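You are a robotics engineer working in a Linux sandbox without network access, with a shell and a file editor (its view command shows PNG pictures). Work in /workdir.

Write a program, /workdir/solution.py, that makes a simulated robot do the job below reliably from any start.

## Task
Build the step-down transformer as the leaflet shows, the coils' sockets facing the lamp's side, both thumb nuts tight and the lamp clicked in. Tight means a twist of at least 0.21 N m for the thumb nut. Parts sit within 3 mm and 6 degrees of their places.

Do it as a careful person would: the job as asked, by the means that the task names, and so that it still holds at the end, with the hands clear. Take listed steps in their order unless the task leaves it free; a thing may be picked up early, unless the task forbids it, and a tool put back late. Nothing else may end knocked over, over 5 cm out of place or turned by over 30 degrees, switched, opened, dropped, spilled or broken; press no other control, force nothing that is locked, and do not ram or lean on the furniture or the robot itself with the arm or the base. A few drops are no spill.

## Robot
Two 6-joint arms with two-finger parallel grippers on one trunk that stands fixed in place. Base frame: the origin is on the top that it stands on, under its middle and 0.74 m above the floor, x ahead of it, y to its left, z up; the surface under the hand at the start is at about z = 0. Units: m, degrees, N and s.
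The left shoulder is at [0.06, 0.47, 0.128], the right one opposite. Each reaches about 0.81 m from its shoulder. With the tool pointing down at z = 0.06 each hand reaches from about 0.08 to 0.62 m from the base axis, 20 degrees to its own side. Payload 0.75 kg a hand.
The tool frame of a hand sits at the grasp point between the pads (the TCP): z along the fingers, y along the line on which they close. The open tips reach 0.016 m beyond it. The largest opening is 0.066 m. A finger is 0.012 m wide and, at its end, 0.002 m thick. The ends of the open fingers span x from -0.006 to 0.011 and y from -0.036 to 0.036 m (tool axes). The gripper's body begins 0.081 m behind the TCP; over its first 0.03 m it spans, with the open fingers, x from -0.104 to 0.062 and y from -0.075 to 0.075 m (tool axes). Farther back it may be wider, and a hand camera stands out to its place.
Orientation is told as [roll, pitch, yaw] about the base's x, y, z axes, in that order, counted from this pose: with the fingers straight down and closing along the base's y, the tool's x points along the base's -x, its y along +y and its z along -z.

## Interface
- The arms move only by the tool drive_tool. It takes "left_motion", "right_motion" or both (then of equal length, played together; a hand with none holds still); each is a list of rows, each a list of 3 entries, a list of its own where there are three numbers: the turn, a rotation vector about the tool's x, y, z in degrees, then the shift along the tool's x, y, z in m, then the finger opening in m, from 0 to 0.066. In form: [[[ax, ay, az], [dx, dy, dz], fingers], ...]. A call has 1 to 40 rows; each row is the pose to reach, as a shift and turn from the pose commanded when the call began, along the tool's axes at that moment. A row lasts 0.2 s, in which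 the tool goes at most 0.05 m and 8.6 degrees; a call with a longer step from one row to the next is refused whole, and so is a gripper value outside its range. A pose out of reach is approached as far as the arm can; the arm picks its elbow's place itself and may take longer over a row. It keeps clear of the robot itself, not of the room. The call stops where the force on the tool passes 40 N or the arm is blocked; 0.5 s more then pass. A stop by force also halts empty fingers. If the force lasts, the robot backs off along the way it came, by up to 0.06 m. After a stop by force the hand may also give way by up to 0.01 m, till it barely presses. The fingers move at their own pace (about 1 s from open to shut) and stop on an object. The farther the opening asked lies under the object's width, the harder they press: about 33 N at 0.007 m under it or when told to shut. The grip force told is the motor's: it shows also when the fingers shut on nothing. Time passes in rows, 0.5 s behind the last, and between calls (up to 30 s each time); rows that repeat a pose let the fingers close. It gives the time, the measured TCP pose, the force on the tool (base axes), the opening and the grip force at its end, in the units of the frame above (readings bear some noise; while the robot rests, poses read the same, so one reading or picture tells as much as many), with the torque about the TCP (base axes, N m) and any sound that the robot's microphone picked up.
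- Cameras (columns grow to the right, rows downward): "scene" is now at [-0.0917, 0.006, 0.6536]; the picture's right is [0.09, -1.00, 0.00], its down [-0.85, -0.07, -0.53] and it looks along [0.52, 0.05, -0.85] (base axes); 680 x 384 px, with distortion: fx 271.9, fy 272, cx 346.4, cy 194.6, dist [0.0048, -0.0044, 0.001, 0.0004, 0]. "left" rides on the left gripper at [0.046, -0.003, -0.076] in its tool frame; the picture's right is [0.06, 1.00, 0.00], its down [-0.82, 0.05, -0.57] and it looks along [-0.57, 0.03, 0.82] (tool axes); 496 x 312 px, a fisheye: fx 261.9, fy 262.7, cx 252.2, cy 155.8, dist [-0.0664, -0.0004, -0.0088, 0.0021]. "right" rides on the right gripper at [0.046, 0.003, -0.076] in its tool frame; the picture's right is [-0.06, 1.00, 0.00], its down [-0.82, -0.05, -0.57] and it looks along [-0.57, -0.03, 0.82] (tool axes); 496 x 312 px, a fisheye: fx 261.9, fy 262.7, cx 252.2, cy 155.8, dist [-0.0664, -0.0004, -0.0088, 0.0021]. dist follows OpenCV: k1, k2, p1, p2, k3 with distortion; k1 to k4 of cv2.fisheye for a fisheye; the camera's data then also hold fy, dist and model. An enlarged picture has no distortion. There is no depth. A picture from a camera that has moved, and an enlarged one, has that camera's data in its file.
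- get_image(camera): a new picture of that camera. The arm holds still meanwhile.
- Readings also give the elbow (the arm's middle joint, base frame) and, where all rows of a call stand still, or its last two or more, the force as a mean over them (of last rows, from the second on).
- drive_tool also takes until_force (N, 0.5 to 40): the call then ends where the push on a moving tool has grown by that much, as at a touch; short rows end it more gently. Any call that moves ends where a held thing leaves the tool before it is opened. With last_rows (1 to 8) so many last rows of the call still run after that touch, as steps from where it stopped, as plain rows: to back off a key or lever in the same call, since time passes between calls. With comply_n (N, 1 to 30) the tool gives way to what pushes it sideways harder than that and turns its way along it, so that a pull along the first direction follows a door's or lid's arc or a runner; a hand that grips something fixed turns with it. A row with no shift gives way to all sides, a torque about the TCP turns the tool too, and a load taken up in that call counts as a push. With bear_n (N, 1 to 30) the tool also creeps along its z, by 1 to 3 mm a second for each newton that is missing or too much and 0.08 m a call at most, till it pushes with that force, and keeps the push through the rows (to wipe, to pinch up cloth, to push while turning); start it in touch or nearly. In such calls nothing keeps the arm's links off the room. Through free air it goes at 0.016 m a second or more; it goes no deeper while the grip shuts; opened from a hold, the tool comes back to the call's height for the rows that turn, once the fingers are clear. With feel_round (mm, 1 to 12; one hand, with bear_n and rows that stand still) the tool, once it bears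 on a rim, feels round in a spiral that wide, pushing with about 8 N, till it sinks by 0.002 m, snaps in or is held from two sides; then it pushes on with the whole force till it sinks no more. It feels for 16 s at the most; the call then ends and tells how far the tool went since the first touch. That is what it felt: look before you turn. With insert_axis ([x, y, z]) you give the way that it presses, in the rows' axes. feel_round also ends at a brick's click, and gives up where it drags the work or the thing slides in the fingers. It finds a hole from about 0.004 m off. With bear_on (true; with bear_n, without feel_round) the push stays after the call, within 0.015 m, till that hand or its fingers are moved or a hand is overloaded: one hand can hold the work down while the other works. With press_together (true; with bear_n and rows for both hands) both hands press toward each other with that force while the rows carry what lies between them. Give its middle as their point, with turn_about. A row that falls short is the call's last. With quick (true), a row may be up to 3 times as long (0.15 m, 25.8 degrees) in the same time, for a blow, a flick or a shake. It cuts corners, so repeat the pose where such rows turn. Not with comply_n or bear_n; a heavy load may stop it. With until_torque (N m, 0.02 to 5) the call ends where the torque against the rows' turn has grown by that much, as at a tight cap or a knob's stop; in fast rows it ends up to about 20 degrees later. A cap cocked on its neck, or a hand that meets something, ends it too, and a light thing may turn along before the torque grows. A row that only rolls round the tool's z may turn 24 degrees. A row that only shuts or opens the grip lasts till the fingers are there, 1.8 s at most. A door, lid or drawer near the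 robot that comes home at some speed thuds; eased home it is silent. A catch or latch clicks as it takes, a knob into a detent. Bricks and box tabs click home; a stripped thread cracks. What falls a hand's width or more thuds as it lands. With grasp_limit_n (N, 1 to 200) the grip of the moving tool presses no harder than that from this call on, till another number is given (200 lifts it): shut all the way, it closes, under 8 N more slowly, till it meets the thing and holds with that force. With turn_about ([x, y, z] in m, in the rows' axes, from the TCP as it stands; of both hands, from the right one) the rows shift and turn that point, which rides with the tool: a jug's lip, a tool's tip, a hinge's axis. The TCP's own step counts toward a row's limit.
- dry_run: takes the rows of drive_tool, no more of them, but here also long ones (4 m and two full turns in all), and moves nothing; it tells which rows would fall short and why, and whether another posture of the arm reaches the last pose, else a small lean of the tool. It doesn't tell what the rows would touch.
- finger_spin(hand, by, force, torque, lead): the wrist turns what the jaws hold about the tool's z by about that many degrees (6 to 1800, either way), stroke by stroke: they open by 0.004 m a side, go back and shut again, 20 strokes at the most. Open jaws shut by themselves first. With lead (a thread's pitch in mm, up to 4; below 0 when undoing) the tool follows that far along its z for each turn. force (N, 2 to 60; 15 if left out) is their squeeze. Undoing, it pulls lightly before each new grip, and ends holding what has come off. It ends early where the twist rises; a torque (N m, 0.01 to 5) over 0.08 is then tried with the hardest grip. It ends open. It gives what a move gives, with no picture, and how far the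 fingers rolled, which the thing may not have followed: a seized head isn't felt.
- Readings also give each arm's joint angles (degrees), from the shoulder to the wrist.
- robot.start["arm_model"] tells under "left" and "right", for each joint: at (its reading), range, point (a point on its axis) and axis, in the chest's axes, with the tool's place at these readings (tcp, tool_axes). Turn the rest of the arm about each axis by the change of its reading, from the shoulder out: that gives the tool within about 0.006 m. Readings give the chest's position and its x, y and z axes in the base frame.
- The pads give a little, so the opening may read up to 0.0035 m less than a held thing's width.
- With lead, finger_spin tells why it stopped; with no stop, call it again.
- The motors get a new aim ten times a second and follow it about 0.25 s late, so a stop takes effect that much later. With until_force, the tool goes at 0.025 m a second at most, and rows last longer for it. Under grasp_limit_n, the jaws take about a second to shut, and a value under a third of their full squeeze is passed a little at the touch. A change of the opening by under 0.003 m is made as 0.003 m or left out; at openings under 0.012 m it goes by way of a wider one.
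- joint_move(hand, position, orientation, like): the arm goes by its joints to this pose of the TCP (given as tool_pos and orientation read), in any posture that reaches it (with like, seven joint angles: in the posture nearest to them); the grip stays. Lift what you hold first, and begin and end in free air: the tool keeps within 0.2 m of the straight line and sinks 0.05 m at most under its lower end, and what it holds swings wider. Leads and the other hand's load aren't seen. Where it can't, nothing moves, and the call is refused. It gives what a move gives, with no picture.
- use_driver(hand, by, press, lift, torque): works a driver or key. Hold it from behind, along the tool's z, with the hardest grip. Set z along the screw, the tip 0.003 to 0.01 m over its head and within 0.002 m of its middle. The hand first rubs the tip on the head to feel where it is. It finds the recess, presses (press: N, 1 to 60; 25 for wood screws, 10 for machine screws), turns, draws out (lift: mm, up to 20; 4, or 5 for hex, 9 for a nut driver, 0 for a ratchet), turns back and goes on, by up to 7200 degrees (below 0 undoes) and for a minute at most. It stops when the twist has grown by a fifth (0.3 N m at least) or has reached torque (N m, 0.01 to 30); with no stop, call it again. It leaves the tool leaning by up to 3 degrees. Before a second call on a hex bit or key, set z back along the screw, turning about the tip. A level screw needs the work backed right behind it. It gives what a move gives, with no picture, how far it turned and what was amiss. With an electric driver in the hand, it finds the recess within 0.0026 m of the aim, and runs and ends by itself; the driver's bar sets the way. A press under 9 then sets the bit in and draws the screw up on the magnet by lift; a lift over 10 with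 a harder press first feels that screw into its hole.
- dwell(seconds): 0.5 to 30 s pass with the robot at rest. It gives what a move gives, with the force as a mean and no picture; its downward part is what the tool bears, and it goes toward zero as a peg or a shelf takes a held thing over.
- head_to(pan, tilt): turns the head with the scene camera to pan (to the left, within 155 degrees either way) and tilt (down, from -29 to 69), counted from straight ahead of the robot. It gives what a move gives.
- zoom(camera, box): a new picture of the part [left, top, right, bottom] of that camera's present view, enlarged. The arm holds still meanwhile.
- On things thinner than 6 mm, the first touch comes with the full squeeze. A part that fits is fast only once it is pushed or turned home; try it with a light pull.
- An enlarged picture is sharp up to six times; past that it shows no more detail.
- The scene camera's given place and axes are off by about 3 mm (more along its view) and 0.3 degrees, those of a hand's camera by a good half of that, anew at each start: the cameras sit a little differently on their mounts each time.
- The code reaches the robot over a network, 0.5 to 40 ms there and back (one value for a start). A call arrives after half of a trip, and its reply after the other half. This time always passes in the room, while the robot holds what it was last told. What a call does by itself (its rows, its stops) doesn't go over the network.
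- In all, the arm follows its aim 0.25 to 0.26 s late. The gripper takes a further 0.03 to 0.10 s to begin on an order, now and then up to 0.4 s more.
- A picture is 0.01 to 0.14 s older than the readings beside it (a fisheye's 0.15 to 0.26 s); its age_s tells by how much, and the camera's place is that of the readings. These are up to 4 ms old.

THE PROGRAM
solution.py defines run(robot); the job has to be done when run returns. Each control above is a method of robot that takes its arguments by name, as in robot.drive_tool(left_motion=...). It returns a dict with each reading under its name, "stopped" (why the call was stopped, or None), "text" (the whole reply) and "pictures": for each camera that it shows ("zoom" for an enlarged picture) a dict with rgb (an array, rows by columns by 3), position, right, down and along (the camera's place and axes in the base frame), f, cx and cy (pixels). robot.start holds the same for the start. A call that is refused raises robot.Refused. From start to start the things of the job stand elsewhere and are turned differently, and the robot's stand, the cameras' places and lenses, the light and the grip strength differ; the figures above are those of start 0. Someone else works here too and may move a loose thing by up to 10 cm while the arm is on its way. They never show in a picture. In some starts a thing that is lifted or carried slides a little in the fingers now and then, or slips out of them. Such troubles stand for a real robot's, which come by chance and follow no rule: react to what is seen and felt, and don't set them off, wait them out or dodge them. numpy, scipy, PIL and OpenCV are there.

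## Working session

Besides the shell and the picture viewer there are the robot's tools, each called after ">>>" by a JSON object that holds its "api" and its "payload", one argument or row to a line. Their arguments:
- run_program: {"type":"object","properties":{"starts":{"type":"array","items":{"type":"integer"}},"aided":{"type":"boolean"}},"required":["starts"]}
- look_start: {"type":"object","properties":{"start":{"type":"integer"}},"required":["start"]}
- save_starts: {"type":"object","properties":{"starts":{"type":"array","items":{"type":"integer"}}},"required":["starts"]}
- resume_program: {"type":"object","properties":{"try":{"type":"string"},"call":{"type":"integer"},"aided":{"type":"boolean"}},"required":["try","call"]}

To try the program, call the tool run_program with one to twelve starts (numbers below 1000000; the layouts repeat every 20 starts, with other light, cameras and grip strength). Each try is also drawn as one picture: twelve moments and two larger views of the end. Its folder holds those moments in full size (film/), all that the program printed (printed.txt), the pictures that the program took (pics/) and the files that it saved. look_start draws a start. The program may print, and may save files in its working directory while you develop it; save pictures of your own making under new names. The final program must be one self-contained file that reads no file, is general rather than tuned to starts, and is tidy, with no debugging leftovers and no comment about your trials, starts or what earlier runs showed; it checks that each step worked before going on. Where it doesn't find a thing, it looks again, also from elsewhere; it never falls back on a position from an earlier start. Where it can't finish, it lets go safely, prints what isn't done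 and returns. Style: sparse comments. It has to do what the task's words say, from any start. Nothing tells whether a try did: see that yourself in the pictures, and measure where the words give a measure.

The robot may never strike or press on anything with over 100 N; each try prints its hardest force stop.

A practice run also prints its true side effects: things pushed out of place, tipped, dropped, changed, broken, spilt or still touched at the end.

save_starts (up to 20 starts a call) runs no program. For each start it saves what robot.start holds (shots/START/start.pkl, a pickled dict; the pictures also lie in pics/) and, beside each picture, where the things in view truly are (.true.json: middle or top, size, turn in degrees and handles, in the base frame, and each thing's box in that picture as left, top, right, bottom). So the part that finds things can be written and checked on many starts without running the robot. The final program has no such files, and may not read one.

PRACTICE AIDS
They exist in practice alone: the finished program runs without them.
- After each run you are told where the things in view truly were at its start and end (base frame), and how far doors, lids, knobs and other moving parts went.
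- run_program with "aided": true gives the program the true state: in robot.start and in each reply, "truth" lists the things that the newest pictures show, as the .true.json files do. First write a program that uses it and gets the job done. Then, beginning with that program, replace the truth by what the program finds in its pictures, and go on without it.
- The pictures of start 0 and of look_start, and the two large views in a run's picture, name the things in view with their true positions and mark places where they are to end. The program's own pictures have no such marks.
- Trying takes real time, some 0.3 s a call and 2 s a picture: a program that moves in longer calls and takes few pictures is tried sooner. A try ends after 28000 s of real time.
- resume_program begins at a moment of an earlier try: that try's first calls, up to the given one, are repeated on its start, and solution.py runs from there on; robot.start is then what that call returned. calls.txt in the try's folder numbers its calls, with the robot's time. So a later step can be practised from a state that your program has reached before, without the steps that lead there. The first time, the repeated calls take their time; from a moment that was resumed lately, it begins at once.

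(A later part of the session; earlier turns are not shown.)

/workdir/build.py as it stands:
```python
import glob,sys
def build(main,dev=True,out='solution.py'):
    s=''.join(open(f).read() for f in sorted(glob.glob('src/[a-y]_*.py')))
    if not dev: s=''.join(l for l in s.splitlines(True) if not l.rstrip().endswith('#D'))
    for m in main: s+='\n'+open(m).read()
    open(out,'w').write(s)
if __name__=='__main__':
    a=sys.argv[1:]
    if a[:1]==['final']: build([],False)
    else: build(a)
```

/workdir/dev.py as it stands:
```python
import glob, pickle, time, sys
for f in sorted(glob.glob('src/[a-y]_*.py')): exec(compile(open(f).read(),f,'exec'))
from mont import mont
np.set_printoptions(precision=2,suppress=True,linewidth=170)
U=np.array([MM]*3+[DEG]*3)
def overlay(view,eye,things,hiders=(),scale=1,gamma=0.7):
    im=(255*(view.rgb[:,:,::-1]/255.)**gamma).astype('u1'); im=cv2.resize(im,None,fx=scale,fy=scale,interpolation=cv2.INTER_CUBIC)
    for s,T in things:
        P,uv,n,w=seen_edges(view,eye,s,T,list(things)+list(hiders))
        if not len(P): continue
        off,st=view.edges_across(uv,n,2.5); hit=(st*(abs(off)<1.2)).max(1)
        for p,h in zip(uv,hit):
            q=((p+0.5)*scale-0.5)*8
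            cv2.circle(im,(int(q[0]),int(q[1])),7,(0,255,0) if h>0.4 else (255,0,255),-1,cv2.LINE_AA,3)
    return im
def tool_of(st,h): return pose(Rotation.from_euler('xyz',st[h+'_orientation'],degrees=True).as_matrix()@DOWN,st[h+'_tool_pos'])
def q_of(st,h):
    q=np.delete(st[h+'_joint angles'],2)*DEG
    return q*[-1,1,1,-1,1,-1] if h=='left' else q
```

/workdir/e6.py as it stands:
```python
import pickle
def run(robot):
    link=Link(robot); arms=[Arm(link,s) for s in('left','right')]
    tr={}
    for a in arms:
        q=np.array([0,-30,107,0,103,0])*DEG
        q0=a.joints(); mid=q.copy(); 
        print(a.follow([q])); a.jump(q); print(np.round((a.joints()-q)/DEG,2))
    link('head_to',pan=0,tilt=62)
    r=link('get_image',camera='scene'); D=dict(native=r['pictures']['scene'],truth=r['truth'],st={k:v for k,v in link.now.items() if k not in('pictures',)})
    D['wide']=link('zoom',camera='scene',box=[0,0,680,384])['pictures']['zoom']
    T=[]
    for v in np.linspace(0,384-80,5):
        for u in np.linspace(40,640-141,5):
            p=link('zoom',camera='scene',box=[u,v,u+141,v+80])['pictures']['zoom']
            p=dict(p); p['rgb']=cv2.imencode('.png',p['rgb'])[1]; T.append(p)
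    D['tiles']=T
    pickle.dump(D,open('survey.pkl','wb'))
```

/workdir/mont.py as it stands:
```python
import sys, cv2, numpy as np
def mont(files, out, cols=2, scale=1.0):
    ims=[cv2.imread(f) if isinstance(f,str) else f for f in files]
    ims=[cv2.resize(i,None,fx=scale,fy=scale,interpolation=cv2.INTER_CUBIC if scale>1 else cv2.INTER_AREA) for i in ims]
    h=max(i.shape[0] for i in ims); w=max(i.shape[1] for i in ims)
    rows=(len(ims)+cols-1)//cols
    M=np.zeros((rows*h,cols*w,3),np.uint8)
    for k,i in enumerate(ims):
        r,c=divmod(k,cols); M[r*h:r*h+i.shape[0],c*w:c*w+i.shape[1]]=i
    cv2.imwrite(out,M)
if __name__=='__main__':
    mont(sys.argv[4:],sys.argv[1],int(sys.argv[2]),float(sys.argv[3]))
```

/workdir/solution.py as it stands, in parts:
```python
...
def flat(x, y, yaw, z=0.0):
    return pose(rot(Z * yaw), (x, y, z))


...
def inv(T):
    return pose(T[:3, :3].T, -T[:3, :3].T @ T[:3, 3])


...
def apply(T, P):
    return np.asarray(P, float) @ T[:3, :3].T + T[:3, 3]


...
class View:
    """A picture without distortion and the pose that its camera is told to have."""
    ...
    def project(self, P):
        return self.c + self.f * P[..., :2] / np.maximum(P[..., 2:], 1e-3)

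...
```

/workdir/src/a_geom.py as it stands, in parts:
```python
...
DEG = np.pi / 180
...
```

```bash
cd /workdir && python3 - <<'E'
from dev import *
for i in range(20):
    st=pickle.load(open(f'shots/{i}/start.pkl','rb'))
    print(i,*[np.r_[st[h+'_tool_pos']]*1000 for h in('left','right')],*[q_of(st,h)/DEG for h in('left','right')])
E
sed -i 's/print(a.follow(\[q\])); a.jump(q); print(np.round((a.joints()-q)\/DEG,2))/r=a.follow([np.r_[q0[0]*0.7,q[1:5],q0[5]*0.7],q]); a.jump(q); r and print(r)/' e6.py && python3 build.py e6.py
```

```text
0 [256.6 370.2 348.3] [ 394.8 -469.9  202.6] [-27.  -21.   87.7   0.1 114.3 -26.9] [ 0.1 -3.7 99.2 -0.1 85.5 -0.2]
1 [325.4 137.4 215.9] [ 353.1 -222.5  217.1] [-51.4  14.   73.9  -0.1  93.5 -51. ] [40.2  5.5 85.3  0.  90.4 39.9]
2 [344.2  74.3 215.3] [ 355.1 -218.8  217. ] [-54.3  28.7  51.2  -0.1 101.5 -53.8] [40.4  6.2 84.4  0.  90.6 40.1]
3 [336.7 104.7 215.6] [ 316.7 -154.9  216.8] [-52.8  21.3  63.1  -0.1  96.9 -52.5] [50.8  9.9 79.4  0.1 91.7 50.3]
4 [346.6  62.4 215.2] [ 395.  -278.3  216.8] [-54.8  32.1  45.4  -0.  103.8 -54.4] [29.8  5.9 84.8  0.  90.5 29.6]
5 [314.  163.9 279.7] [ 326.6 -131.8  258.7] [-50.3   9.7  67.7  -0.  103.8 -50. ] [ 51.7  16.1  62.5   0.  102.5  51.3]
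6 [344.1  74.9 215.5] [ 337.6 -246.6  259. ] [-54.3  28.6  51.4  -0.1 101.4 -53.8] [38.8  0.6 83.5  0.  97.2 38.7]
7 [331.9 118.2 216. ] [ 355.5 -217.8  217. ] [-52.3  18.1  67.8  -0.   95.3 -51.8] [40.5  6.5 84.   0.1 90.8 40.3]
8 [373.5 186.8 217.2] [ 335.6 -105.8  216. ] [-42.2  13.2  74.8   0.1  93.1 -41.9] [52.9 20.8 63.8  0.  96.7 52.4]
9 [304.3 287.6 309.9] [287.   -9.3 215.1] [-36.7  -7.9  83.1  -0.1 105.7 -36.6] [ 63.7  37.8  35.5   0.1 108.   63.2]
10 [351.1 226.9 217. ] [ 332.7 -114.   216.2] [-39.8   4.6  86.5  -0.   90.2 -39.6] [52.5 18.9 66.6  0.  95.6 52.1]
11 [305.3 180.1 288.6] [346.4 -59.8 215.3] [-49.8   6.2  70.7  -0.  104.3 -49.5] [ 55.1  32.8  44.2   0.  104.3  54.6]
12 [325.1 140.2 250.6] [ 315.3 -159.2  249.3] [-51.2  14.1  67.1  -0.1 100.  -50.9] [50.6  9.5 73.8  0.1 97.8 50.2]
13 [320.5 148.4 236.9] [ 374.  -183.4  216.5] [-51.   11.8  73.   -0.1  96.5 -50.5] [42.4 13.9 73.9  0.  93.5 42.1]
14 [344.6  72.2 215.1] [ 306.4 -175.8  261.5] [-54.4  29.3  50.3  -0.1 101.9 -53.9] [50.   6.  76.1  0.1 99.  49.7]
15 [332.3 118.3 215.9] [ 321.9 -141.5  216.9] [-52.3  18.1  67.9  -0.   95.3 -51.8] [51.4 12.8 75.4  0.1 93.  50.9]
16 [364.3 203.3 217.1] [343.9 -71.9 215.2] [-41.2   9.6  79.9  -0.1  91.7 -40.8] [ 54.5  29.3  50.3   0.1 101.8  54. ]
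17 [341.6  85.3 215.4] [ 363.1 -205.   217.3] [-53.8  26.   55.7  -0.1  99.7 -53.3] [41.1  9.2 80.4  0.1 91.6 40.8]
18 [326.5 133.6 216.5] [270.8 -98.1 267.1] [-51.6  14.7  72.8  -0.   93.8 -51.2] [ 60.4  15.8  61.4   0.1 104.   59.9]
19 [371.6 190.2 216.4] [275.5 -81.6 215.7] [-41.9  12.6  75.9  -0.   92.9 -41.7] [61.  18.  68.1  0.1 95.1 60.4]
```

>>> {"api": "run_program", "payload": {
  "starts": [1,2,3,4,5,6,7,8,9,10],
  "aided": true
}}

```text
start 1: the program ran to its end; ended at 11 s after 32 calls; force stops 0; side effects: none; picture: runs/009_start1/film.png
truly, at the start (base frame, m): horseshoe core middle [0.098, 0.068, 0.038], turned 133.0 degrees; red coil middle [0.296, 0.284, 0.025], turned 140.0 degrees; blue coil middle [0.321, -0.335, 0.025], turned -51.0 degrees; core yoke middle [0.263, -0.107, 0.01], turned -98.0 degrees; clamp bar middle [0.145, 0.25, 0.005], turned 69.0 degrees; thumb nut middle [0.149, -0.101, 0.009], turned -15.0 degrees; thumb nut middle [0.355, -0.19, 0.009], turned 157.0 degrees; plug-in lamp middle [0.429, -0.209, 0.014], turned 128.0 degrees; transformer foot middle [0.295, 0.1, 0.066], turned -90.0 degrees; leaflet middle [0.564, 0.147, 0.133], turned -88.0 degrees; green coil middle [0.37, 0.4, 0.025], turned -82.0 degrees
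truly, at the end (base frame, m): horseshoe core middle [0.098, 0.068, 0.038], turned 133.0 degrees; red coil middle [0.296, 0.284, 0.025], turned 140.0 degrees; blue coil middle [0.321, -0.335, 0.025], turned -51.0 degrees; core yoke middle [0.263, -0.107, 0.01], turned -98.0 degrees; clamp bar middle [0.145, 0.25, 0.005], turned 69.0 degrees; thumb nut middle [0.149, -0.101, 0.009], turned -15.0 degrees; thumb nut middle [0.355, -0.19, 0.009], turned 157.0 degrees; plug-in lamp middle [0.429, -0.209, 0.014], turned 128.0 degrees; green coil middle [0.37, 0.4, 0.025], turned -82.0 degrees

start 2: the program ran to its end; ended at 12 s after 32 calls; force stops 0; side effects: none; picture: runs/009_start2/film.png
truly, at the start (base frame, m): horseshoe core middle [0.197, 0.008, 0.038], turned 30.0 degrees; red coil middle [0.473, 0.052, 0.025], turned -28.0 degrees; blue coil middle [0.178, -0.174, 0.025], turned 16.0 degrees; core yoke middle [0.609, -0.289, 0.01], turned 125.0 degrees; clamp bar middle [0.298, 0.25, 0.005], turned 97.0 degrees; thumb nut middle [0.282, -0.199, 0.009], turned -47.0 degrees; thumb nut middle [0.094, -0.195, 0.009], turned 146.0 degrees; plug-in lamp middle [0.197, -0.088, 0.014], turned 94.0 degrees; transformer foot middle [0.345, -0.05, 0.066], turned -90.0 degrees; green coil middle [0.42, 0.25, 0.025], turned -82.0 degrees; leaflet middle [0.633, 0.0, 0.133], turned -89.0 degrees
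truly, at the end (base frame, m): horseshoe core middle [0.197, 0.008, 0.038], turned 30.0 degrees; red coil middle [0.473, 0.052, 0.025], turned -28.0 degrees; blue coil middle [0.178, -0.174, 0.025], turned 16.0 degrees; core yoke middle [0.609, -0.289, 0.01], turned 125.0 degrees; clamp bar middle [0.298, 0.25, 0.005], turned 97.0 degrees; thumb nut middle [0.282, -0.199, 0.009], turned -47.0 degrees; thumb nut middle [0.094, -0.195, 0.009], turned 146.0 degrees; plug-in lamp middle [0.197, -0.088, 0.014], turned 94.0 degrees; green coil middle [0.42, 0.25, 0.025], turned -82.0 degrees

start 3: the program ran to its end; ended at 11 s after 32 calls; force stops 0; side effects: none; picture: runs/009_start3/film.png
truly, at the start (base frame, m): horseshoe core middle [0.319, 0.232, 0.038], turned -174.0 degrees; red coil middle [0.123, 0.332, 0.025], turned -158.0 degrees; blue coil middle [0.231, -0.153, 0.025], turned 152.0 degrees; core yoke middle [0.451, 0.139, 0.01], turned 117.0 degrees; clamp bar middle [0.11, 0.155, 0.005], turned 45.0 degrees; thumb nut middle [0.376, -0.171, 0.009], turned 48.0 degrees; thumb nut middle [0.371, -0.302, 0.009], turned 10.0 degrees; plug-in lamp middle [0.402, -0.11, 0.014], turned -39.0 degrees; transformer foot middle [0.345, 0.05, 0.066], turned -90.0 degrees; leaflet middle [0.615, 0.116, 0.133], turned -90.0 degrees; green coil middle [0.42, 0.35, 0.025], turned -82.0 degrees
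truly, at the end (base frame, m): horseshoe core middle [0.319, 0.232, 0.038], turned -174.0 degrees; red coil middle [0.123, 0.332, 0.025], turned -158.0 degrees; blue coil middle [0.231, -0.153, 0.025], turned 152.0 degrees; core yoke middle [0.451, 0.139, 0.01], turned 117.0 degrees; clamp bar middle [0.11, 0.155, 0.005], turned 45.0 degrees; thumb nut middle [0.376, -0.171, 0.009], turned 48.0 degrees; thumb nut middle [0.371, -0.302, 0.009], turned 10.0 degrees; plug-in lamp middle [0.402, -0.11, 0.014], turned -39.0 degrees; green coil middle [0.42, 0.35, 0.025], turned -82.0 degrees

start 4: the program ran to its end; ended at 11 s after 32 calls; force stops 0; side effects: none; picture: runs/009_start4/film.png
truly, at the start (base frame, m): horseshoe core middle [0.397, 0.157, 0.038], turned 69.0 degrees; red coil middle [0.485, -0.017, 0.025], turned 77.0 degrees; blue coil middle [0.342, -0.275, 0.025], turned -130.0 degrees; core yoke middle [0.261, -0.409, 0.01], turned 89.0 degrees; clamp bar middle [0.243, 0.189, 0.005], turned 41.0 degrees; thumb nut middle [0.396, -0.435, 0.009], turned 136.0 degrees; thumb nut middle [0.199, -0.29, 0.009], turned 28.0 degrees; plug-in lamp middle [0.262, -0.205, 0.014], turned 166.0 degrees; transformer foot middle [0.345, -0.05, 0.066], turned -90.0 degrees; green coil middle [0.42, 0.25, 0.025], turned -82.0 degrees; leaflet middle [0.629, -0.091, 0.133], turned -91.0 degrees
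truly, at the end (base frame, m): horseshoe core middle [0.397, 0.157, 0.038], turned 69.0 degrees; red coil middle [0.485, -0.017, 0.025], turned 77.0 degrees; blue coil middle [0.342, -0.275, 0.025], turned -130.0 degrees; core yoke middle [0.261, -0.409, 0.01], turned 89.0 degrees; clamp bar middle [0.243, 0.189, 0.005], turned 41.0 degrees; thumb nut middle [0.396, -0.435, 0.009], turned 136.0 degrees; thumb nut middle [0.199, -0.29, 0.009], turned 28.0 degrees; plug-in lamp middle [0.262, -0.205, 0.014], turned 166.0 degrees; green coil middle [0.42, 0.25, 0.025], turned -82.0 degrees

start 5: the program ran to its end; ended at 11 s after 32 calls; force stops 0; side effects: none; picture: runs/009_start5/film.png
truly, at the start (base frame, m): horseshoe core middle [0.333, 0.218, 0.038], turned 27.0 degrees; red coil middle [0.422, -0.038, 0.025], turned -49.0 degrees; blue coil middle [0.116, -0.211, 0.025], turned -48.0 degrees; core yoke middle [0.334, -0.277, 0.01], turned 165.0 degrees; clamp bar middle [0.025, 0.181, 0.005], turned 35.0 degrees; thumb nut middle [0.438, -0.201, 0.009], turned -112.0 degrees; thumb nut middle [0.315, -0.2, 0.009], turned 138.0 degrees; plug-in lamp middle [0.184, -0.037, 0.014], turned -136.0 degrees; transformer foot middle [0.295, 0.0, 0.066], turned -90.0 degrees; green coil middle [0.37, 0.3, 0.025], turned -82.0 degrees; leaflet middle [0.579, 0.013, 0.133], turned -90.0 degrees
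truly, at the end (base frame, m): horseshoe core middle [0.333, 0.218, 0.038], turned 27.0 degrees; red coil middle [0.422, -0.038, 0.025], turned -49.0 degrees; blue coil middle [0.116, -0.211, 0.025], turned -48.0 degrees; core yoke middle [0.334, -0.277, 0.01], turned 165.0 degrees; clamp bar middle [0.025, 0.181, 0.005], turned 35.0 degrees; thumb nut middle [0.438, -0.201, 0.009], turned -112.0 degrees; thumb nut middle [0.315, -0.2, 0.009], turned 138.0 degrees; plug-in lamp middle [0.184, -0.037, 0.014], turned -136.0 degrees; green coil middle [0.37, 0.3, 0.025], turned -82.0 degrees

start 6: the program ran to its end; ended at 11 s after 32 calls; force stops 0; side effects: none; picture: runs/009_start6/film.png
truly, at the start (base frame, m): horseshoe core middle [0.068, 0.193, 0.038], turned -67.0 degrees; red coil middle [-0.024, 0.127, 0.025], turned -1.0 degrees; blue coil middle [0.243, -0.262, 0.025], turned -14.0 degrees; core yoke middle [0.071, -0.186, 0.01], turned 126.0 degrees; clamp bar middle [0.244, 0.103, 0.005], turned -86.0 degrees; thumb nut middle [0.139, -0.285, 0.009], turned 151.0 degrees; thumb nut middle [0.365, -0.252, 0.009], turned -82.0 degrees; plug-in lamp middle [0.062, -0.312, 0.014], turned -146.0 degrees; leaflet middle [0.429, 0.005, 0.133], turned -92.0 degrees; transformer foot middle [0.145, 0.0, 0.066], turned -90.0 degrees; green coil middle [0.22, 0.3, 0.025], turned -82.0 degrees
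truly, at the end (base frame, m): horseshoe core middle [0.068, 0.193, 0.038], turned -67.0 degrees; red coil middle [-0.024, 0.127, 0.025], turned -1.0 degrees; blue coil middle [0.243, -0.262, 0.025], turned -14.0 degrees; core yoke middle [0.071, -0.186, 0.01], turned 126.0 degrees; clamp bar middle [0.244, 0.103, 0.005], turned -86.0 degrees; thumb nut middle [0.139, -0.285, 0.009], turned 151.0 degrees; thumb nut middle [0.365, -0.252, 0.009], turned -82.0 degrees; plug-in lamp middle [0.062, -0.312, 0.014], turned -146.0 degrees; green coil middle [0.22, 0.3, 0.025], turned -82.0 degrees

start 7: the program ran to its end; ended at 11 s after 32 calls; force stops 0; side effects: none; picture: runs/009_start7/film.png
truly, at the start (base frame, m): horseshoe core middle [0.415, 0.069, 0.038], turned -151.0 degrees; red coil middle [0.172, 0.077, 0.025], turned 165.0 degrees; blue coil middle [0.385, -0.342, 0.025], turned -40.0 degrees; core yoke middle [0.136, -0.029, 0.01], turned -169.0 degrees; clamp bar middle [0.182, 0.264, 0.005], turned -46.0 degrees; thumb nut middle [0.535, -0.206, 0.009], turned -110.0 degrees; thumb nut middle [0.37, -0.188, 0.009], turned -13.0 degrees; plug-in lamp middle [0.258, -0.174, 0.014], turned 62.0 degrees; transformer foot middle [0.295, 0.05, 0.066], turned -90.0 degrees; leaflet middle [0.578, 0.096, 0.133], turned -91.0 degrees; green coil middle [0.37, 0.35, 0.025], turned -82.0 degrees
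truly, at the end (base frame, m): horseshoe core middle [0.415, 0.069, 0.038], turned -151.0 degrees; red coil middle [0.172, 0.077, 0.025], turned 165.0 degrees; blue coil middle [0.385, -0.342, 0.025], turned -40.0 degrees; core yoke middle [0.136, -0.029, 0.01], turned -169.0 degrees; clamp bar middle [0.182, 0.264, 0.005], turned -46.0 degrees; thumb nut middle [0.535, -0.206, 0.009], turned -110.0 degrees; thumb nut middle [0.37, -0.188, 0.009], turned -13.0 degrees; plug-in lamp middle [0.258, -0.174, 0.014], turned 62.0 degrees; green coil middle [0.37, 0.35, 0.025], turned -82.0 degrees

start 8: the program ran to its end; ended at 11 s after 32 calls; force stops 0; side effects: none; picture: runs/009_start8/film.png
truly, at the start (base frame, m): horseshoe core middle [0.333, 0.294, 0.038], turned -66.0 degrees; red coil middle [0.449, 0.212, 0.025], turned -111.0 degrees; blue coil middle [0.201, -0.314, 0.025], turned -133.0 degrees; core yoke middle [0.119, -0.037, 0.01], turned -143.0 degrees; clamp bar middle [0.141, 0.28, 0.005], turned 87.0 degrees; thumb nut middle [0.462, -0.053, 0.009], turned -26.0 degrees; thumb nut middle [0.365, -0.259, 0.009], turned -76.0 degrees; plug-in lamp middle [0.452, 0.057, 0.014], turned -105.0 degrees; transformer foot middle [0.345, 0.05, 0.066], turned -90.0 degrees; green coil middle [0.42, 0.35, 0.025], turned -82.0 degrees; leaflet middle [0.621, 0.052, 0.133], turned -90.0 degrees
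truly, at the end (base frame, m): horseshoe core middle [0.333, 0.294, 0.038], turned -66.0 degrees; red coil middle [0.449, 0.212, 0.025], turned -111.0 degrees; blue coil middle [0.201, -0.314, 0.025], turned -133.0 degrees; core yoke middle [0.119, -0.037, 0.01], turned -143.0 degrees; clamp bar middle [0.141, 0.28, 0.005], turned 87.0 degrees; thumb nut middle [0.462, -0.053, 0.009], turned -26.0 degrees; thumb nut middle [0.365, -0.259, 0.009], turned -76.0 degrees; plug-in lamp middle [0.452, 0.057, 0.014], turned -105.0 degrees; green coil middle [0.42, 0.35, 0.025], turned -82.0 degrees

start 9: the program ran to its end; ended at 11 s after 32 calls; force stops 0; side effects: none; picture: runs/009_start9/film.png
truly, at the start (base frame, m): horseshoe core middle [0.303, 0.217, 0.038], turned -155.0 degrees; red coil middle [0.125, 0.165, 0.025], turned 43.0 degrees; blue coil middle [0.163, -0.105, 0.025], turned 22.0 degrees; core yoke middle [0.256, -0.167, 0.01], turned -27.0 degrees; clamp bar middle [0.187, 0.325, 0.005], turned -171.0 degrees; thumb nut middle [0.264, -0.349, 0.009], turned 176.0 degrees; thumb nut middle [0.426, -0.1, 0.009], turned -126.0 degrees; plug-in lamp middle [0.525, -0.201, 0.014], turned -111.0 degrees; transformer foot middle [0.295, 0.05, 0.066], turned -90.0 degrees; green coil middle [0.37, 0.35, 0.025], turned -82.0 degrees; leaflet middle [0.556, 0.165, 0.133], turned -90.0 degrees
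truly, at the end (base frame, m): horseshoe core middle [0.303, 0.217, 0.038], turned -155.0 degrees; red coil middle [0.125, 0.165, 0.025], turned 43.0 degrees; blue coil middle [0.163, -0.105, 0.025], turned 22.0 degrees; core yoke middle [0.256, -0.167, 0.01], turned -27.0 degrees; clamp bar middle [0.187, 0.325, 0.005], turned -171.0 degrees; thumb nut middle [0.264, -0.349, 0.009], turned 176.0 degrees; thumb nut middle [0.426, -0.1, 0.009], turned -126.0 degrees; plug-in lamp middle [0.525, -0.201, 0.014], turned -111.0 degrees; green coil middle [0.37, 0.35, 0.025], turned -82.0 degrees

start 10: the program ran to its end; ended at 10 s after 32 calls; force stops 0; side effects: none; picture: runs/009_start10/film.png
truly, at the start (base frame, m): horseshoe core middle [0.145, 0.073, 0.038], turned -87.0 degrees; red coil middle [0.291, 0.264, 0.025], turned 123.0 degrees; blue coil middle [0.141, -0.068, 0.025], turned 97.0 degrees; core yoke middle [0.36, 0.12, 0.01], turned 58.0 degrees; clamp bar middle [0.046, 0.247, 0.005], turned 77.0 degrees; thumb nut middle [0.228, -0.269, 0.009], turned 124.0 degrees; thumb nut middle [0.395, -0.218, 0.009], turned 71.0 degrees; plug-in lamp middle [0.262, -0.157, 0.014], turned -127.0 degrees; green coil middle [0.32, 0.35, 0.025], turned -82.0 degrees; leaflet middle [0.529, 0.068, 0.133], turned -90.0 degrees; transformer foot middle [0.245, 0.05, 0.066], turned -90.0 degrees
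truly, at the end (base frame, m): horseshoe core middle [0.145, 0.073, 0.038], turned -87.0 degrees; red coil middle [0.291, 0.264, 0.025], turned 123.0 degrees; blue coil middle [0.141, -0.068, 0.025], turned 97.0 degrees; core yoke middle [0.36, 0.12, 0.01], turned 58.0 degrees; clamp bar middle [0.046, 0.247, 0.005], turned 77.0 degrees; thumb nut middle [0.228, -0.269, 0.009], turned 124.0 degrees; thumb nut middle [0.395, -0.218, 0.009], turned 71.0 degrees; plug-in lamp middle [0.262, -0.157, 0.014], turned -127.0 degrees; green coil middle [0.32, 0.35, 0.025], turned -82.0 degrees
```

>>> {"api": "run_program", "payload": {
  "starts": [11,12,13,14,15,16,17,18,19],
  "aided": true
}}

```text
start 11: the program ran to its end; ended at 12 s after 32 calls; force stops 0; side effects: none; picture: runs/010_start11/film.png
truly, at the start (base frame, m): horseshoe core middle [0.214, 0.06, 0.038], turned -160.0 degrees; red coil middle [0.387, 0.231, 0.025], turned 98.0 degrees; blue coil middle [0.164, -0.077, 0.025], turned 146.0 degrees; core yoke middle [0.398, -0.276, 0.01], turned 16.0 degrees; clamp bar middle [0.1, 0.273, 0.005], turned -134.0 degrees; thumb nut middle [0.444, -0.082, 0.009], turned -160.0 degrees; thumb nut middle [0.163, -0.166, 0.009], turned 96.0 degrees; plug-in lamp middle [0.381, -0.101, 0.014], turned -16.0 degrees; transformer foot middle [0.345, 0.05, 0.066], turned -90.0 degrees; leaflet middle [0.628, 0.012, 0.133], turned -88.0 degrees; green coil middle [0.42, 0.35, 0.025], turned -82.0 degrees
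truly, at the end (base frame, m): horseshoe core middle [0.214, 0.06, 0.038], turned -160.0 degrees; red coil middle [0.387, 0.231, 0.025], turned 98.0 degrees; blue coil middle [0.164, -0.077, 0.025], turned 146.0 degrees; core yoke middle [0.398, -0.276, 0.01], turned 16.0 degrees; clamp bar middle [0.1, 0.273, 0.005], turned -134.0 degrees; thumb nut middle [0.444, -0.082, 0.009], turned -160.0 degrees; thumb nut middle [0.163, -0.166, 0.009], turned 96.0 degrees; plug-in lamp middle [0.381, -0.101, 0.014], turned -16.0 degrees; green coil middle [0.42, 0.35, 0.025], turned -82.0 degrees

start 12: the program ran to its end; ended at 10 s after 32 calls; force stops 0; side effects: none; picture: runs/010_start12/film.png
truly, at the start (base frame, m): horseshoe core middle [0.278, 0.245, 0.038], turned 60.0 degrees; red coil middle [0.41, 0.149, 0.025], turned 116.0 degrees; blue coil middle [0.195, -0.092, 0.025], turned -30.0 degrees; core yoke middle [0.296, -0.236, 0.01], turned -23.0 degrees; clamp bar middle [0.149, 0.15, 0.005], turned 80.0 degrees; thumb nut middle [0.434, -0.232, 0.009], turned -18.0 degrees; thumb nut middle [0.377, -0.234, 0.009], turned -87.0 degrees; plug-in lamp middle [0.244, 0.078, 0.014], turned -132.0 degrees; transformer foot middle [0.345, -0.05, 0.066], turned -90.0 degrees; green coil middle [0.42, 0.25, 0.025], turned -82.0 degrees; leaflet middle [0.606, -0.063, 0.133], turned -87.0 degrees
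truly, at the end (base frame, m): horseshoe core middle [0.278, 0.245, 0.038], turned 60.0 degrees; red coil middle [0.41, 0.149, 0.025], turned 116.0 degrees; blue coil middle [0.195, -0.092, 0.025], turned -30.0 degrees; core yoke middle [0.296, -0.236, 0.01], turned -23.0 degrees; clamp bar middle [0.149, 0.15, 0.005], turned 80.0 degrees; thumb nut middle [0.434, -0.232, 0.009], turned -18.0 degrees; thumb nut middle [0.377, -0.234, 0.009], turned -87.0 degrees; plug-in lamp middle [0.244, 0.078, 0.014], turned -132.0 degrees; green coil middle [0.42, 0.25, 0.025], turned -82.0 degrees

start 13: the program ran to its end; ended at 10 s after 32 calls; force stops 0; side effects: none; picture: runs/010_start13/film.png
truly, at the start (base frame, m): horseshoe core middle [0.301, 0.26, 0.038], turned -43.0 degrees; red coil middle [0.415, -0.069, 0.025], turned 114.0 degrees; blue coil middle [0.438, -0.227, 0.025], turned -125.0 degrees; core yoke middle [0.256, -0.135, 0.01], turned 41.0 degrees; clamp bar middle [0.171, 0.281, 0.005], turned 57.0 degrees; thumb nut middle [0.083, -0.027, 0.009], turned 143.0 degrees; thumb nut middle [0.24, -0.345, 0.009], turned -77.0 degrees; plug-in lamp middle [0.168, 0.139, 0.014], turned -147.0 degrees; transformer foot middle [0.295, 0.05, 0.066], turned -90.0 degrees; leaflet middle [0.576, 0.064, 0.133], turned -91.0 degrees; green coil middle [0.37, 0.35, 0.025], turned -82.0 degrees
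truly, at the end (base frame, m): horseshoe core middle [0.301, 0.26, 0.038], turned -43.0 degrees; red coil middle [0.415, -0.069, 0.025], turned 114.0 degrees; blue coil middle [0.438, -0.227, 0.025], turned -125.0 degrees; core yoke middle [0.256, -0.135, 0.01], turned 41.0 degrees; clamp bar middle [0.171, 0.281, 0.005], turned 57.0 degrees; thumb nut middle [0.083, -0.027, 0.009], turned 143.0 degrees; thumb nut middle [0.24, -0.345, 0.009], turned -77.0 degrees; plug-in lamp middle [0.168, 0.139, 0.014], turned -147.0 degrees; green coil middle [0.37, 0.35, 0.025], turned -82.0 degrees

start 14: the program ran to its end; ended at 11 s after 32 calls; force stops 0; side effects: none; picture: runs/010_start14/film.png
truly, at the start (base frame, m): horseshoe core middle [0.22, -0.01, 0.038], turned -52.0 degrees; red coil middle [0.355, 0.13, 0.025], turned 24.0 degrees; blue coil middle [0.473, -0.158, 0.025], turned 96.0 degrees; core yoke middle [0.412, -0.326, 0.01], turned 138.0 degrees; clamp bar middle [0.233, 0.259, 0.005], turned 114.0 degrees; thumb nut middle [0.263, -0.241, 0.009], turned -175.0 degrees; thumb nut middle [0.494, -0.374, 0.009], turned -66.0 degrees; plug-in lamp middle [0.209, -0.132, 0.014], turned 139.0 degrees; transformer foot middle [0.345, -0.05, 0.066], turned -90.0 degrees; green coil middle [0.42, 0.25, 0.025], turned -82.0 degrees; leaflet middle [0.616, -0.013, 0.133], turned -90.0 degrees
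truly, at the end (base frame, m): horseshoe core middle [0.22, -0.01, 0.038], turned -52.0 degrees; red coil middle [0.355, 0.13, 0.025], turned 24.0 degrees; blue coil middle [0.473, -0.158, 0.025], turned 96.0 degrees; core yoke middle [0.412, -0.326, 0.01], turned 138.0 degrees; clamp bar middle [0.233, 0.259, 0.005], turned 114.0 degrees; thumb nut middle [0.263, -0.241, 0.009], turned -175.0 degrees; thumb nut middle [0.494, -0.374, 0.009], turned -66.0 degrees; plug-in lamp middle [0.209, -0.132, 0.014], turned 139.0 degrees; green coil middle [0.42, 0.25, 0.025], turned -82.0 degrees

start 15: the program ran to its end; ended at 11 s after 32 calls; force stops 0; side effects: none; picture: runs/010_start15/film.png
truly, at the start (base frame, m): horseshoe core middle [0.407, 0.087, 0.038], turned 91.0 degrees; red coil middle [0.369, 0.225, 0.025], turned 97.0 degrees; blue coil middle [0.355, -0.251, 0.025], turned -119.0 degrees; core yoke middle [0.262, -0.325, 0.01], turned 90.0 degrees; clamp bar middle [0.209, 0.272, 0.005], turned -137.0 degrees; thumb nut middle [0.274, -0.215, 0.009], turned 16.0 degrees; thumb nut middle [0.161, -0.117, 0.009], turned 170.0 degrees; plug-in lamp middle [0.146, 0.027, 0.014], turned 5.0 degrees; transformer foot middle [0.295, 0.0, 0.066], turned -90.0 degrees; green coil middle [0.37, 0.3, 0.025], turned -82.0 degrees; leaflet middle [0.572, 0.053, 0.133], turned -92.0 degrees
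truly, at the end (base frame, m): horseshoe core middle [0.407, 0.087, 0.038], turned 91.0 degrees; red coil middle [0.369, 0.225, 0.025], turned 97.0 degrees; blue coil middle [0.355, -0.251, 0.025], turned -119.0 degrees; core yoke middle [0.262, -0.325, 0.01], turned 90.0 degrees; clamp bar middle [0.209, 0.272, 0.005], turned -137.0 degrees; thumb nut middle [0.274, -0.215, 0.009], turned 16.0 degrees; thumb nut middle [0.161, -0.117, 0.009], turned 170.0 degrees; plug-in lamp middle [0.146, 0.027, 0.014], turned 5.0 degrees; green coil middle [0.37, 0.3, 0.025], turned -82.0 degrees

start 16: the program ran to its end; ended at 11 s after 32 calls; force stops 0; side effects: none; picture: runs/010_start16/film.png
truly, at the start (base frame, m): horseshoe core middle [0.294, 0.31, 0.038], turned -166.0 degrees; red coil middle [0.424, 0.249, 0.025], turned -104.0 degrees; blue coil middle [0.392, -0.16, 0.025], turned 120.0 degrees; core yoke middle [0.091, 0.071, 0.01], turned -85.0 degrees; clamp bar middle [0.087, 0.292, 0.005], turned -157.0 degrees; thumb nut middle [0.311, -0.122, 0.009], turned 120.0 degrees; thumb nut middle [0.326, -0.328, 0.009], turned 168.0 degrees; plug-in lamp middle [0.161, 0.039, 0.014], turned 101.0 degrees; transformer foot middle [0.295, 0.1, 0.066], turned -90.0 degrees; leaflet middle [0.577, 0.108, 0.133], turned -91.0 degrees; green coil middle [0.37, 0.4, 0.025], turned -82.0 degrees
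truly, at the end (base frame, m): horseshoe core middle [0.294, 0.31, 0.038], turned -166.0 degrees; red coil middle [0.424, 0.249, 0.025], turned -104.0 degrees; blue coil middle [0.392, -0.16, 0.025], turned 120.0 degrees; core yoke middle [0.091, 0.071, 0.01], turned -85.0 degrees; clamp bar middle [0.087, 0.292, 0.005], turned -157.0 degrees; thumb nut middle [0.311, -0.122, 0.009], turned 120.0 degrees; thumb nut middle [0.326, -0.328, 0.009], turned 168.0 degrees; plug-in lamp middle [0.161, 0.039, 0.014], turned 101.0 degrees; green coil middle [0.37, 0.4, 0.025], turned -82.0 degrees

start 17: the program ran to its end; ended at 11 s after 32 calls; force stops 0; side effects: none; picture: runs/010_start17/film.png
truly, at the start (base frame, m): horseshoe core middle [0.09, 0.073, 0.038], turned 169.0 degrees; red coil middle [0.439, 0.121, 0.025], turned 159.0 degrees; blue coil middle [0.132, -0.182, 0.025], turned -172.0 degrees; core yoke middle [0.167, -0.336, 0.01], turned 17.0 degrees; clamp bar middle [0.258, 0.285, 0.005], turned 140.0 degrees; thumb nut middle [0.367, -0.23, 0.009], turned -107.0 degrees; thumb nut middle [0.371, -0.294, 0.009], turned 161.0 degrees; plug-in lamp middle [0.314, -0.332, 0.014], turned -109.0 degrees; transformer foot middle [0.345, -0.05, 0.066], turned -90.0 degrees; green coil middle [0.42, 0.25, 0.025], turned -82.0 degrees; leaflet middle [0.62, -0.024, 0.133], turned -93.0 degrees
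truly, at the end (base frame, m): horseshoe core middle [0.09, 0.073, 0.038], turned 169.0 degrees; red coil middle [0.439, 0.121, 0.025], turned 159.0 degrees; blue coil middle [0.132, -0.182, 0.025], turned -172.0 degrees; core yoke middle [0.167, -0.336, 0.01], turned 17.0 degrees; clamp bar middle [0.258, 0.285, 0.005], turned 140.0 degrees; thumb nut middle [0.367, -0.23, 0.009], turned -107.0 degrees; thumb nut middle [0.371, -0.294, 0.009], turned 161.0 degrees; plug-in lamp middle [0.314, -0.332, 0.014], turned -109.0 degrees; green coil middle [0.42, 0.25, 0.025], turned -82.0 degrees

start 18: the program ran to its end; ended at 11 s after 32 calls; force stops 0; side effects: none; picture: runs/010_start18/film.png
truly, at the start (base frame, m): horseshoe core middle [0.105, 0.062, 0.038], turned -83.0 degrees; red coil middle [0.449, 0.202, 0.025], turned -94.0 degrees; blue coil middle [0.185, -0.1, 0.025], turned 71.0 degrees; core yoke middle [0.387, -0.132, 0.01], turned 114.0 degrees; clamp bar middle [0.224, 0.282, 0.005], turned -38.0 degrees; thumb nut middle [0.283, -0.362, 0.009], turned -165.0 degrees; thumb nut middle [0.487, -0.235, 0.009], turned 115.0 degrees; plug-in lamp middle [0.18, 0.092, 0.014], turned -145.0 degrees; transformer foot middle [0.345, 0.05, 0.066], turned -90.0 degrees; green coil middle [0.42, 0.35, 0.025], turned -82.0 degrees; leaflet middle [0.614, 0.063, 0.133], turned -91.0 degrees
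truly, at the end (base frame, m): horseshoe core middle [0.105, 0.062, 0.038], turned -83.0 degrees; red coil middle [0.449, 0.202, 0.025], turned -94.0 degrees; blue coil middle [0.185, -0.1, 0.025], turned 71.0 degrees; core yoke middle [0.387, -0.132, 0.01], turned 114.0 degrees; clamp bar middle [0.224, 0.282, 0.005], turned -38.0 degrees; thumb nut middle [0.283, -0.362, 0.009], turned -165.0 degrees; thumb nut middle [0.487, -0.235, 0.009], turned 115.0 degrees; plug-in lamp middle [0.18, 0.092, 0.014], turned -145.0 degrees; green coil middle [0.42, 0.35, 0.025], turned -82.0 degrees

start 19: the program ran to its end; ended at 11 s after 32 calls; force stops 0; side effects: none; picture: runs/010_start19/film.png
truly, at the start (base frame, m): horseshoe core middle [0.46, 0.089, 0.038], turned 55.0 degrees; red coil middle [0.363, 0.228, 0.025], turned 34.0 degrees; blue coil middle [0.149, -0.118, 0.025], turned -175.0 degrees; core yoke middle [0.479, -0.258, 0.01], turned -61.0 degrees; clamp bar middle [0.242, 0.286, 0.005], turned -92.0 degrees; thumb nut middle [0.403, -0.277, 0.009], turned 165.0 degrees; thumb nut middle [0.311, -0.16, 0.009], turned -19.0 degrees; plug-in lamp middle [0.22, -0.047, 0.014], turned -116.0 degrees; transformer foot middle [0.345, 0.05, 0.066], turned -90.0 degrees; green coil middle [0.42, 0.35, 0.025], turned -82.0 degrees; leaflet middle [0.611, 0.076, 0.133], turned -90.0 degrees
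truly, at the end (base frame, m): horseshoe core middle [0.46, 0.089, 0.038], turned 55.0 degrees; red coil middle [0.363, 0.228, 0.025], turned 34.0 degrees; blue coil middle [0.149, -0.118, 0.025], turned -175.0 degrees; core yoke middle [0.479, -0.258, 0.01], turned -61.0 degrees; clamp bar middle [0.242, 0.286, 0.005], turned -92.0 degrees; thumb nut middle [0.403, -0.277, 0.009], turned 165.0 degrees; thumb nut middle [0.311, -0.16, 0.009], turned -19.0 degrees; plug-in lamp middle [0.22, -0.047, 0.014], turned -116.0 degrees; green coil middle [0.42, 0.35, 0.025], turned -82.0 degrees
```

```bash
cd /workdir
cat > fake.py <<'E'
from dev import *
import os,json
def mosaic(i):
    fn=f'tmp/mos_{i}.pkl'
    if os.path.exists(fn): return pickle.load(open(fn,'rb'))
    D=pickle.load(open(glob.glob(f'runs/0[01][089]_start{i}/survey.pkl')[0],'rb'))
    w=D['wide']; k=D['tiles'][12]['f']/w['f']; H,W=w['rgb'].shape[:2]
    f=w['f']*k; c=(np.array([w['cx'],w['cy']])+0.5)*k-0.5
    big=cv2.resize(w['rgb'],None,fx=k,fy=k,interpolation=cv2.INTER_CUBIC)
    for t in D['tiles']:
        im=cv2.imdecode(t['rgb'],1); s=f/t['f']; M=np.array([[s,0,c[0]-s*t['cx']],[0,s,c[1]-s*t['cy']]])
        o=cv2.warpAffine(im,M,big.shape[1::-1],flags=cv2.INTER_LANCZOS4,borderMode=cv2.BORDER_REPLICATE); m=cv2.warpAffine(np.ones(im.shape[:2],'u1'),M,big.shape[1::-1],flags=cv2.INTER_NEAREST)>0
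        big[m]=o[m]
    tr=json.load(open(f'shots/{i}/pics/000_scene.true.json'))['things']
    M=dict(big=big,f=f,c=c,wide=w,native=D['native'],truth=D['truth']+[t for t in tr if t['name'] in('leaflet','transformer foot') and t['name'] not in [u['name'] for u in D['truth']]],st=D['st'])
    pickle.dump(M,open(fn,'wb')); return M
class FakeRobot:
    class Refused(Exception): pass
    def __init__(s,i):
        s.M=mosaic(i); s.start=pickle.load(open(f'shots/{i}/start.pkl','rb')); p=s.start['pictures']; s.n=0
        s.start0=dict(s.start); s.truth=s.M['truth']
    def parked(s): return {k:v for k,v in s.M['st'].items()}
    def get_image(s,camera): return dict(pictures={'scene':s.M['native']},stopped=None,text='')
    def zoom(s,camera,box):
        s.n+=1; M=s.M; n=M['native']; k=min(680/(box[2]-box[0]),385/(box[3]-box[1]))
        if k<1.05: return dict(pictures={'zoom':M['wide']},stopped=None,text='')
        f=n['f']*k; c=np.array([339.5,192])-k*(np.array([box[0]+box[2],box[1]+box[3]])/2-[n['cx'],n['cy']]); r=f/M['f']
        src=M['big'] if r>0.7 else cv2.GaussianBlur(M['big'],(0,0),0.45/r)
        im=cv2.warpAffine(src,np.array([[r,0,c[0]-r*M['c'][0]],[0,r,c[1]-r*M['c'][1]]]),(680,385),flags=cv2.INTER_CUBIC)
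        return dict(pictures={'zoom':{**M['wide'],'rgb':im,'f':f,'cx':c[0],'cy':c[1]}},stopped=None,text='')
def true_T(t):
    return flat(t['centre'][0],t['centre'][1],t['yaw']*DEG)
E
python3 - <<'E'
from fake import *
ims=[]
for i in range(20):
    M=mosaic(i)
    L=[t for t in M['truth'] if t['name']=='leaflet']
    c=np.array(L[0]['centre']) if L else np.array([0.52,0,0.13])
    v=View(M['wide']); uv=v.project(apply(inv(v.T),c+[-0.03,0,-0.03])); k=M['f']/v.f; u=(uv*k).astype(int); r=int(M['f']*0.27)
    im=np.pad(M['big'],((600,600),(0,0),(0,0)))[600+u[1]-int(r*.7):600+u[1]+int(r*.6),u[0]-r:u[0]+r]
    ims.append(cv2.resize(im,(400,260),interpolation=cv2.INTER_AREA)[:,:,::-1])
mont(ims,'tmp/a.png',5,1)
cv2.imwrite('tmp/b.png',cv2.resize(mosaic(8)['big'][:,:,::-1],None,fx=0.55,fy=0.55,interpolation=cv2.INTER_AREA))
E
```

```text
(no output)
```

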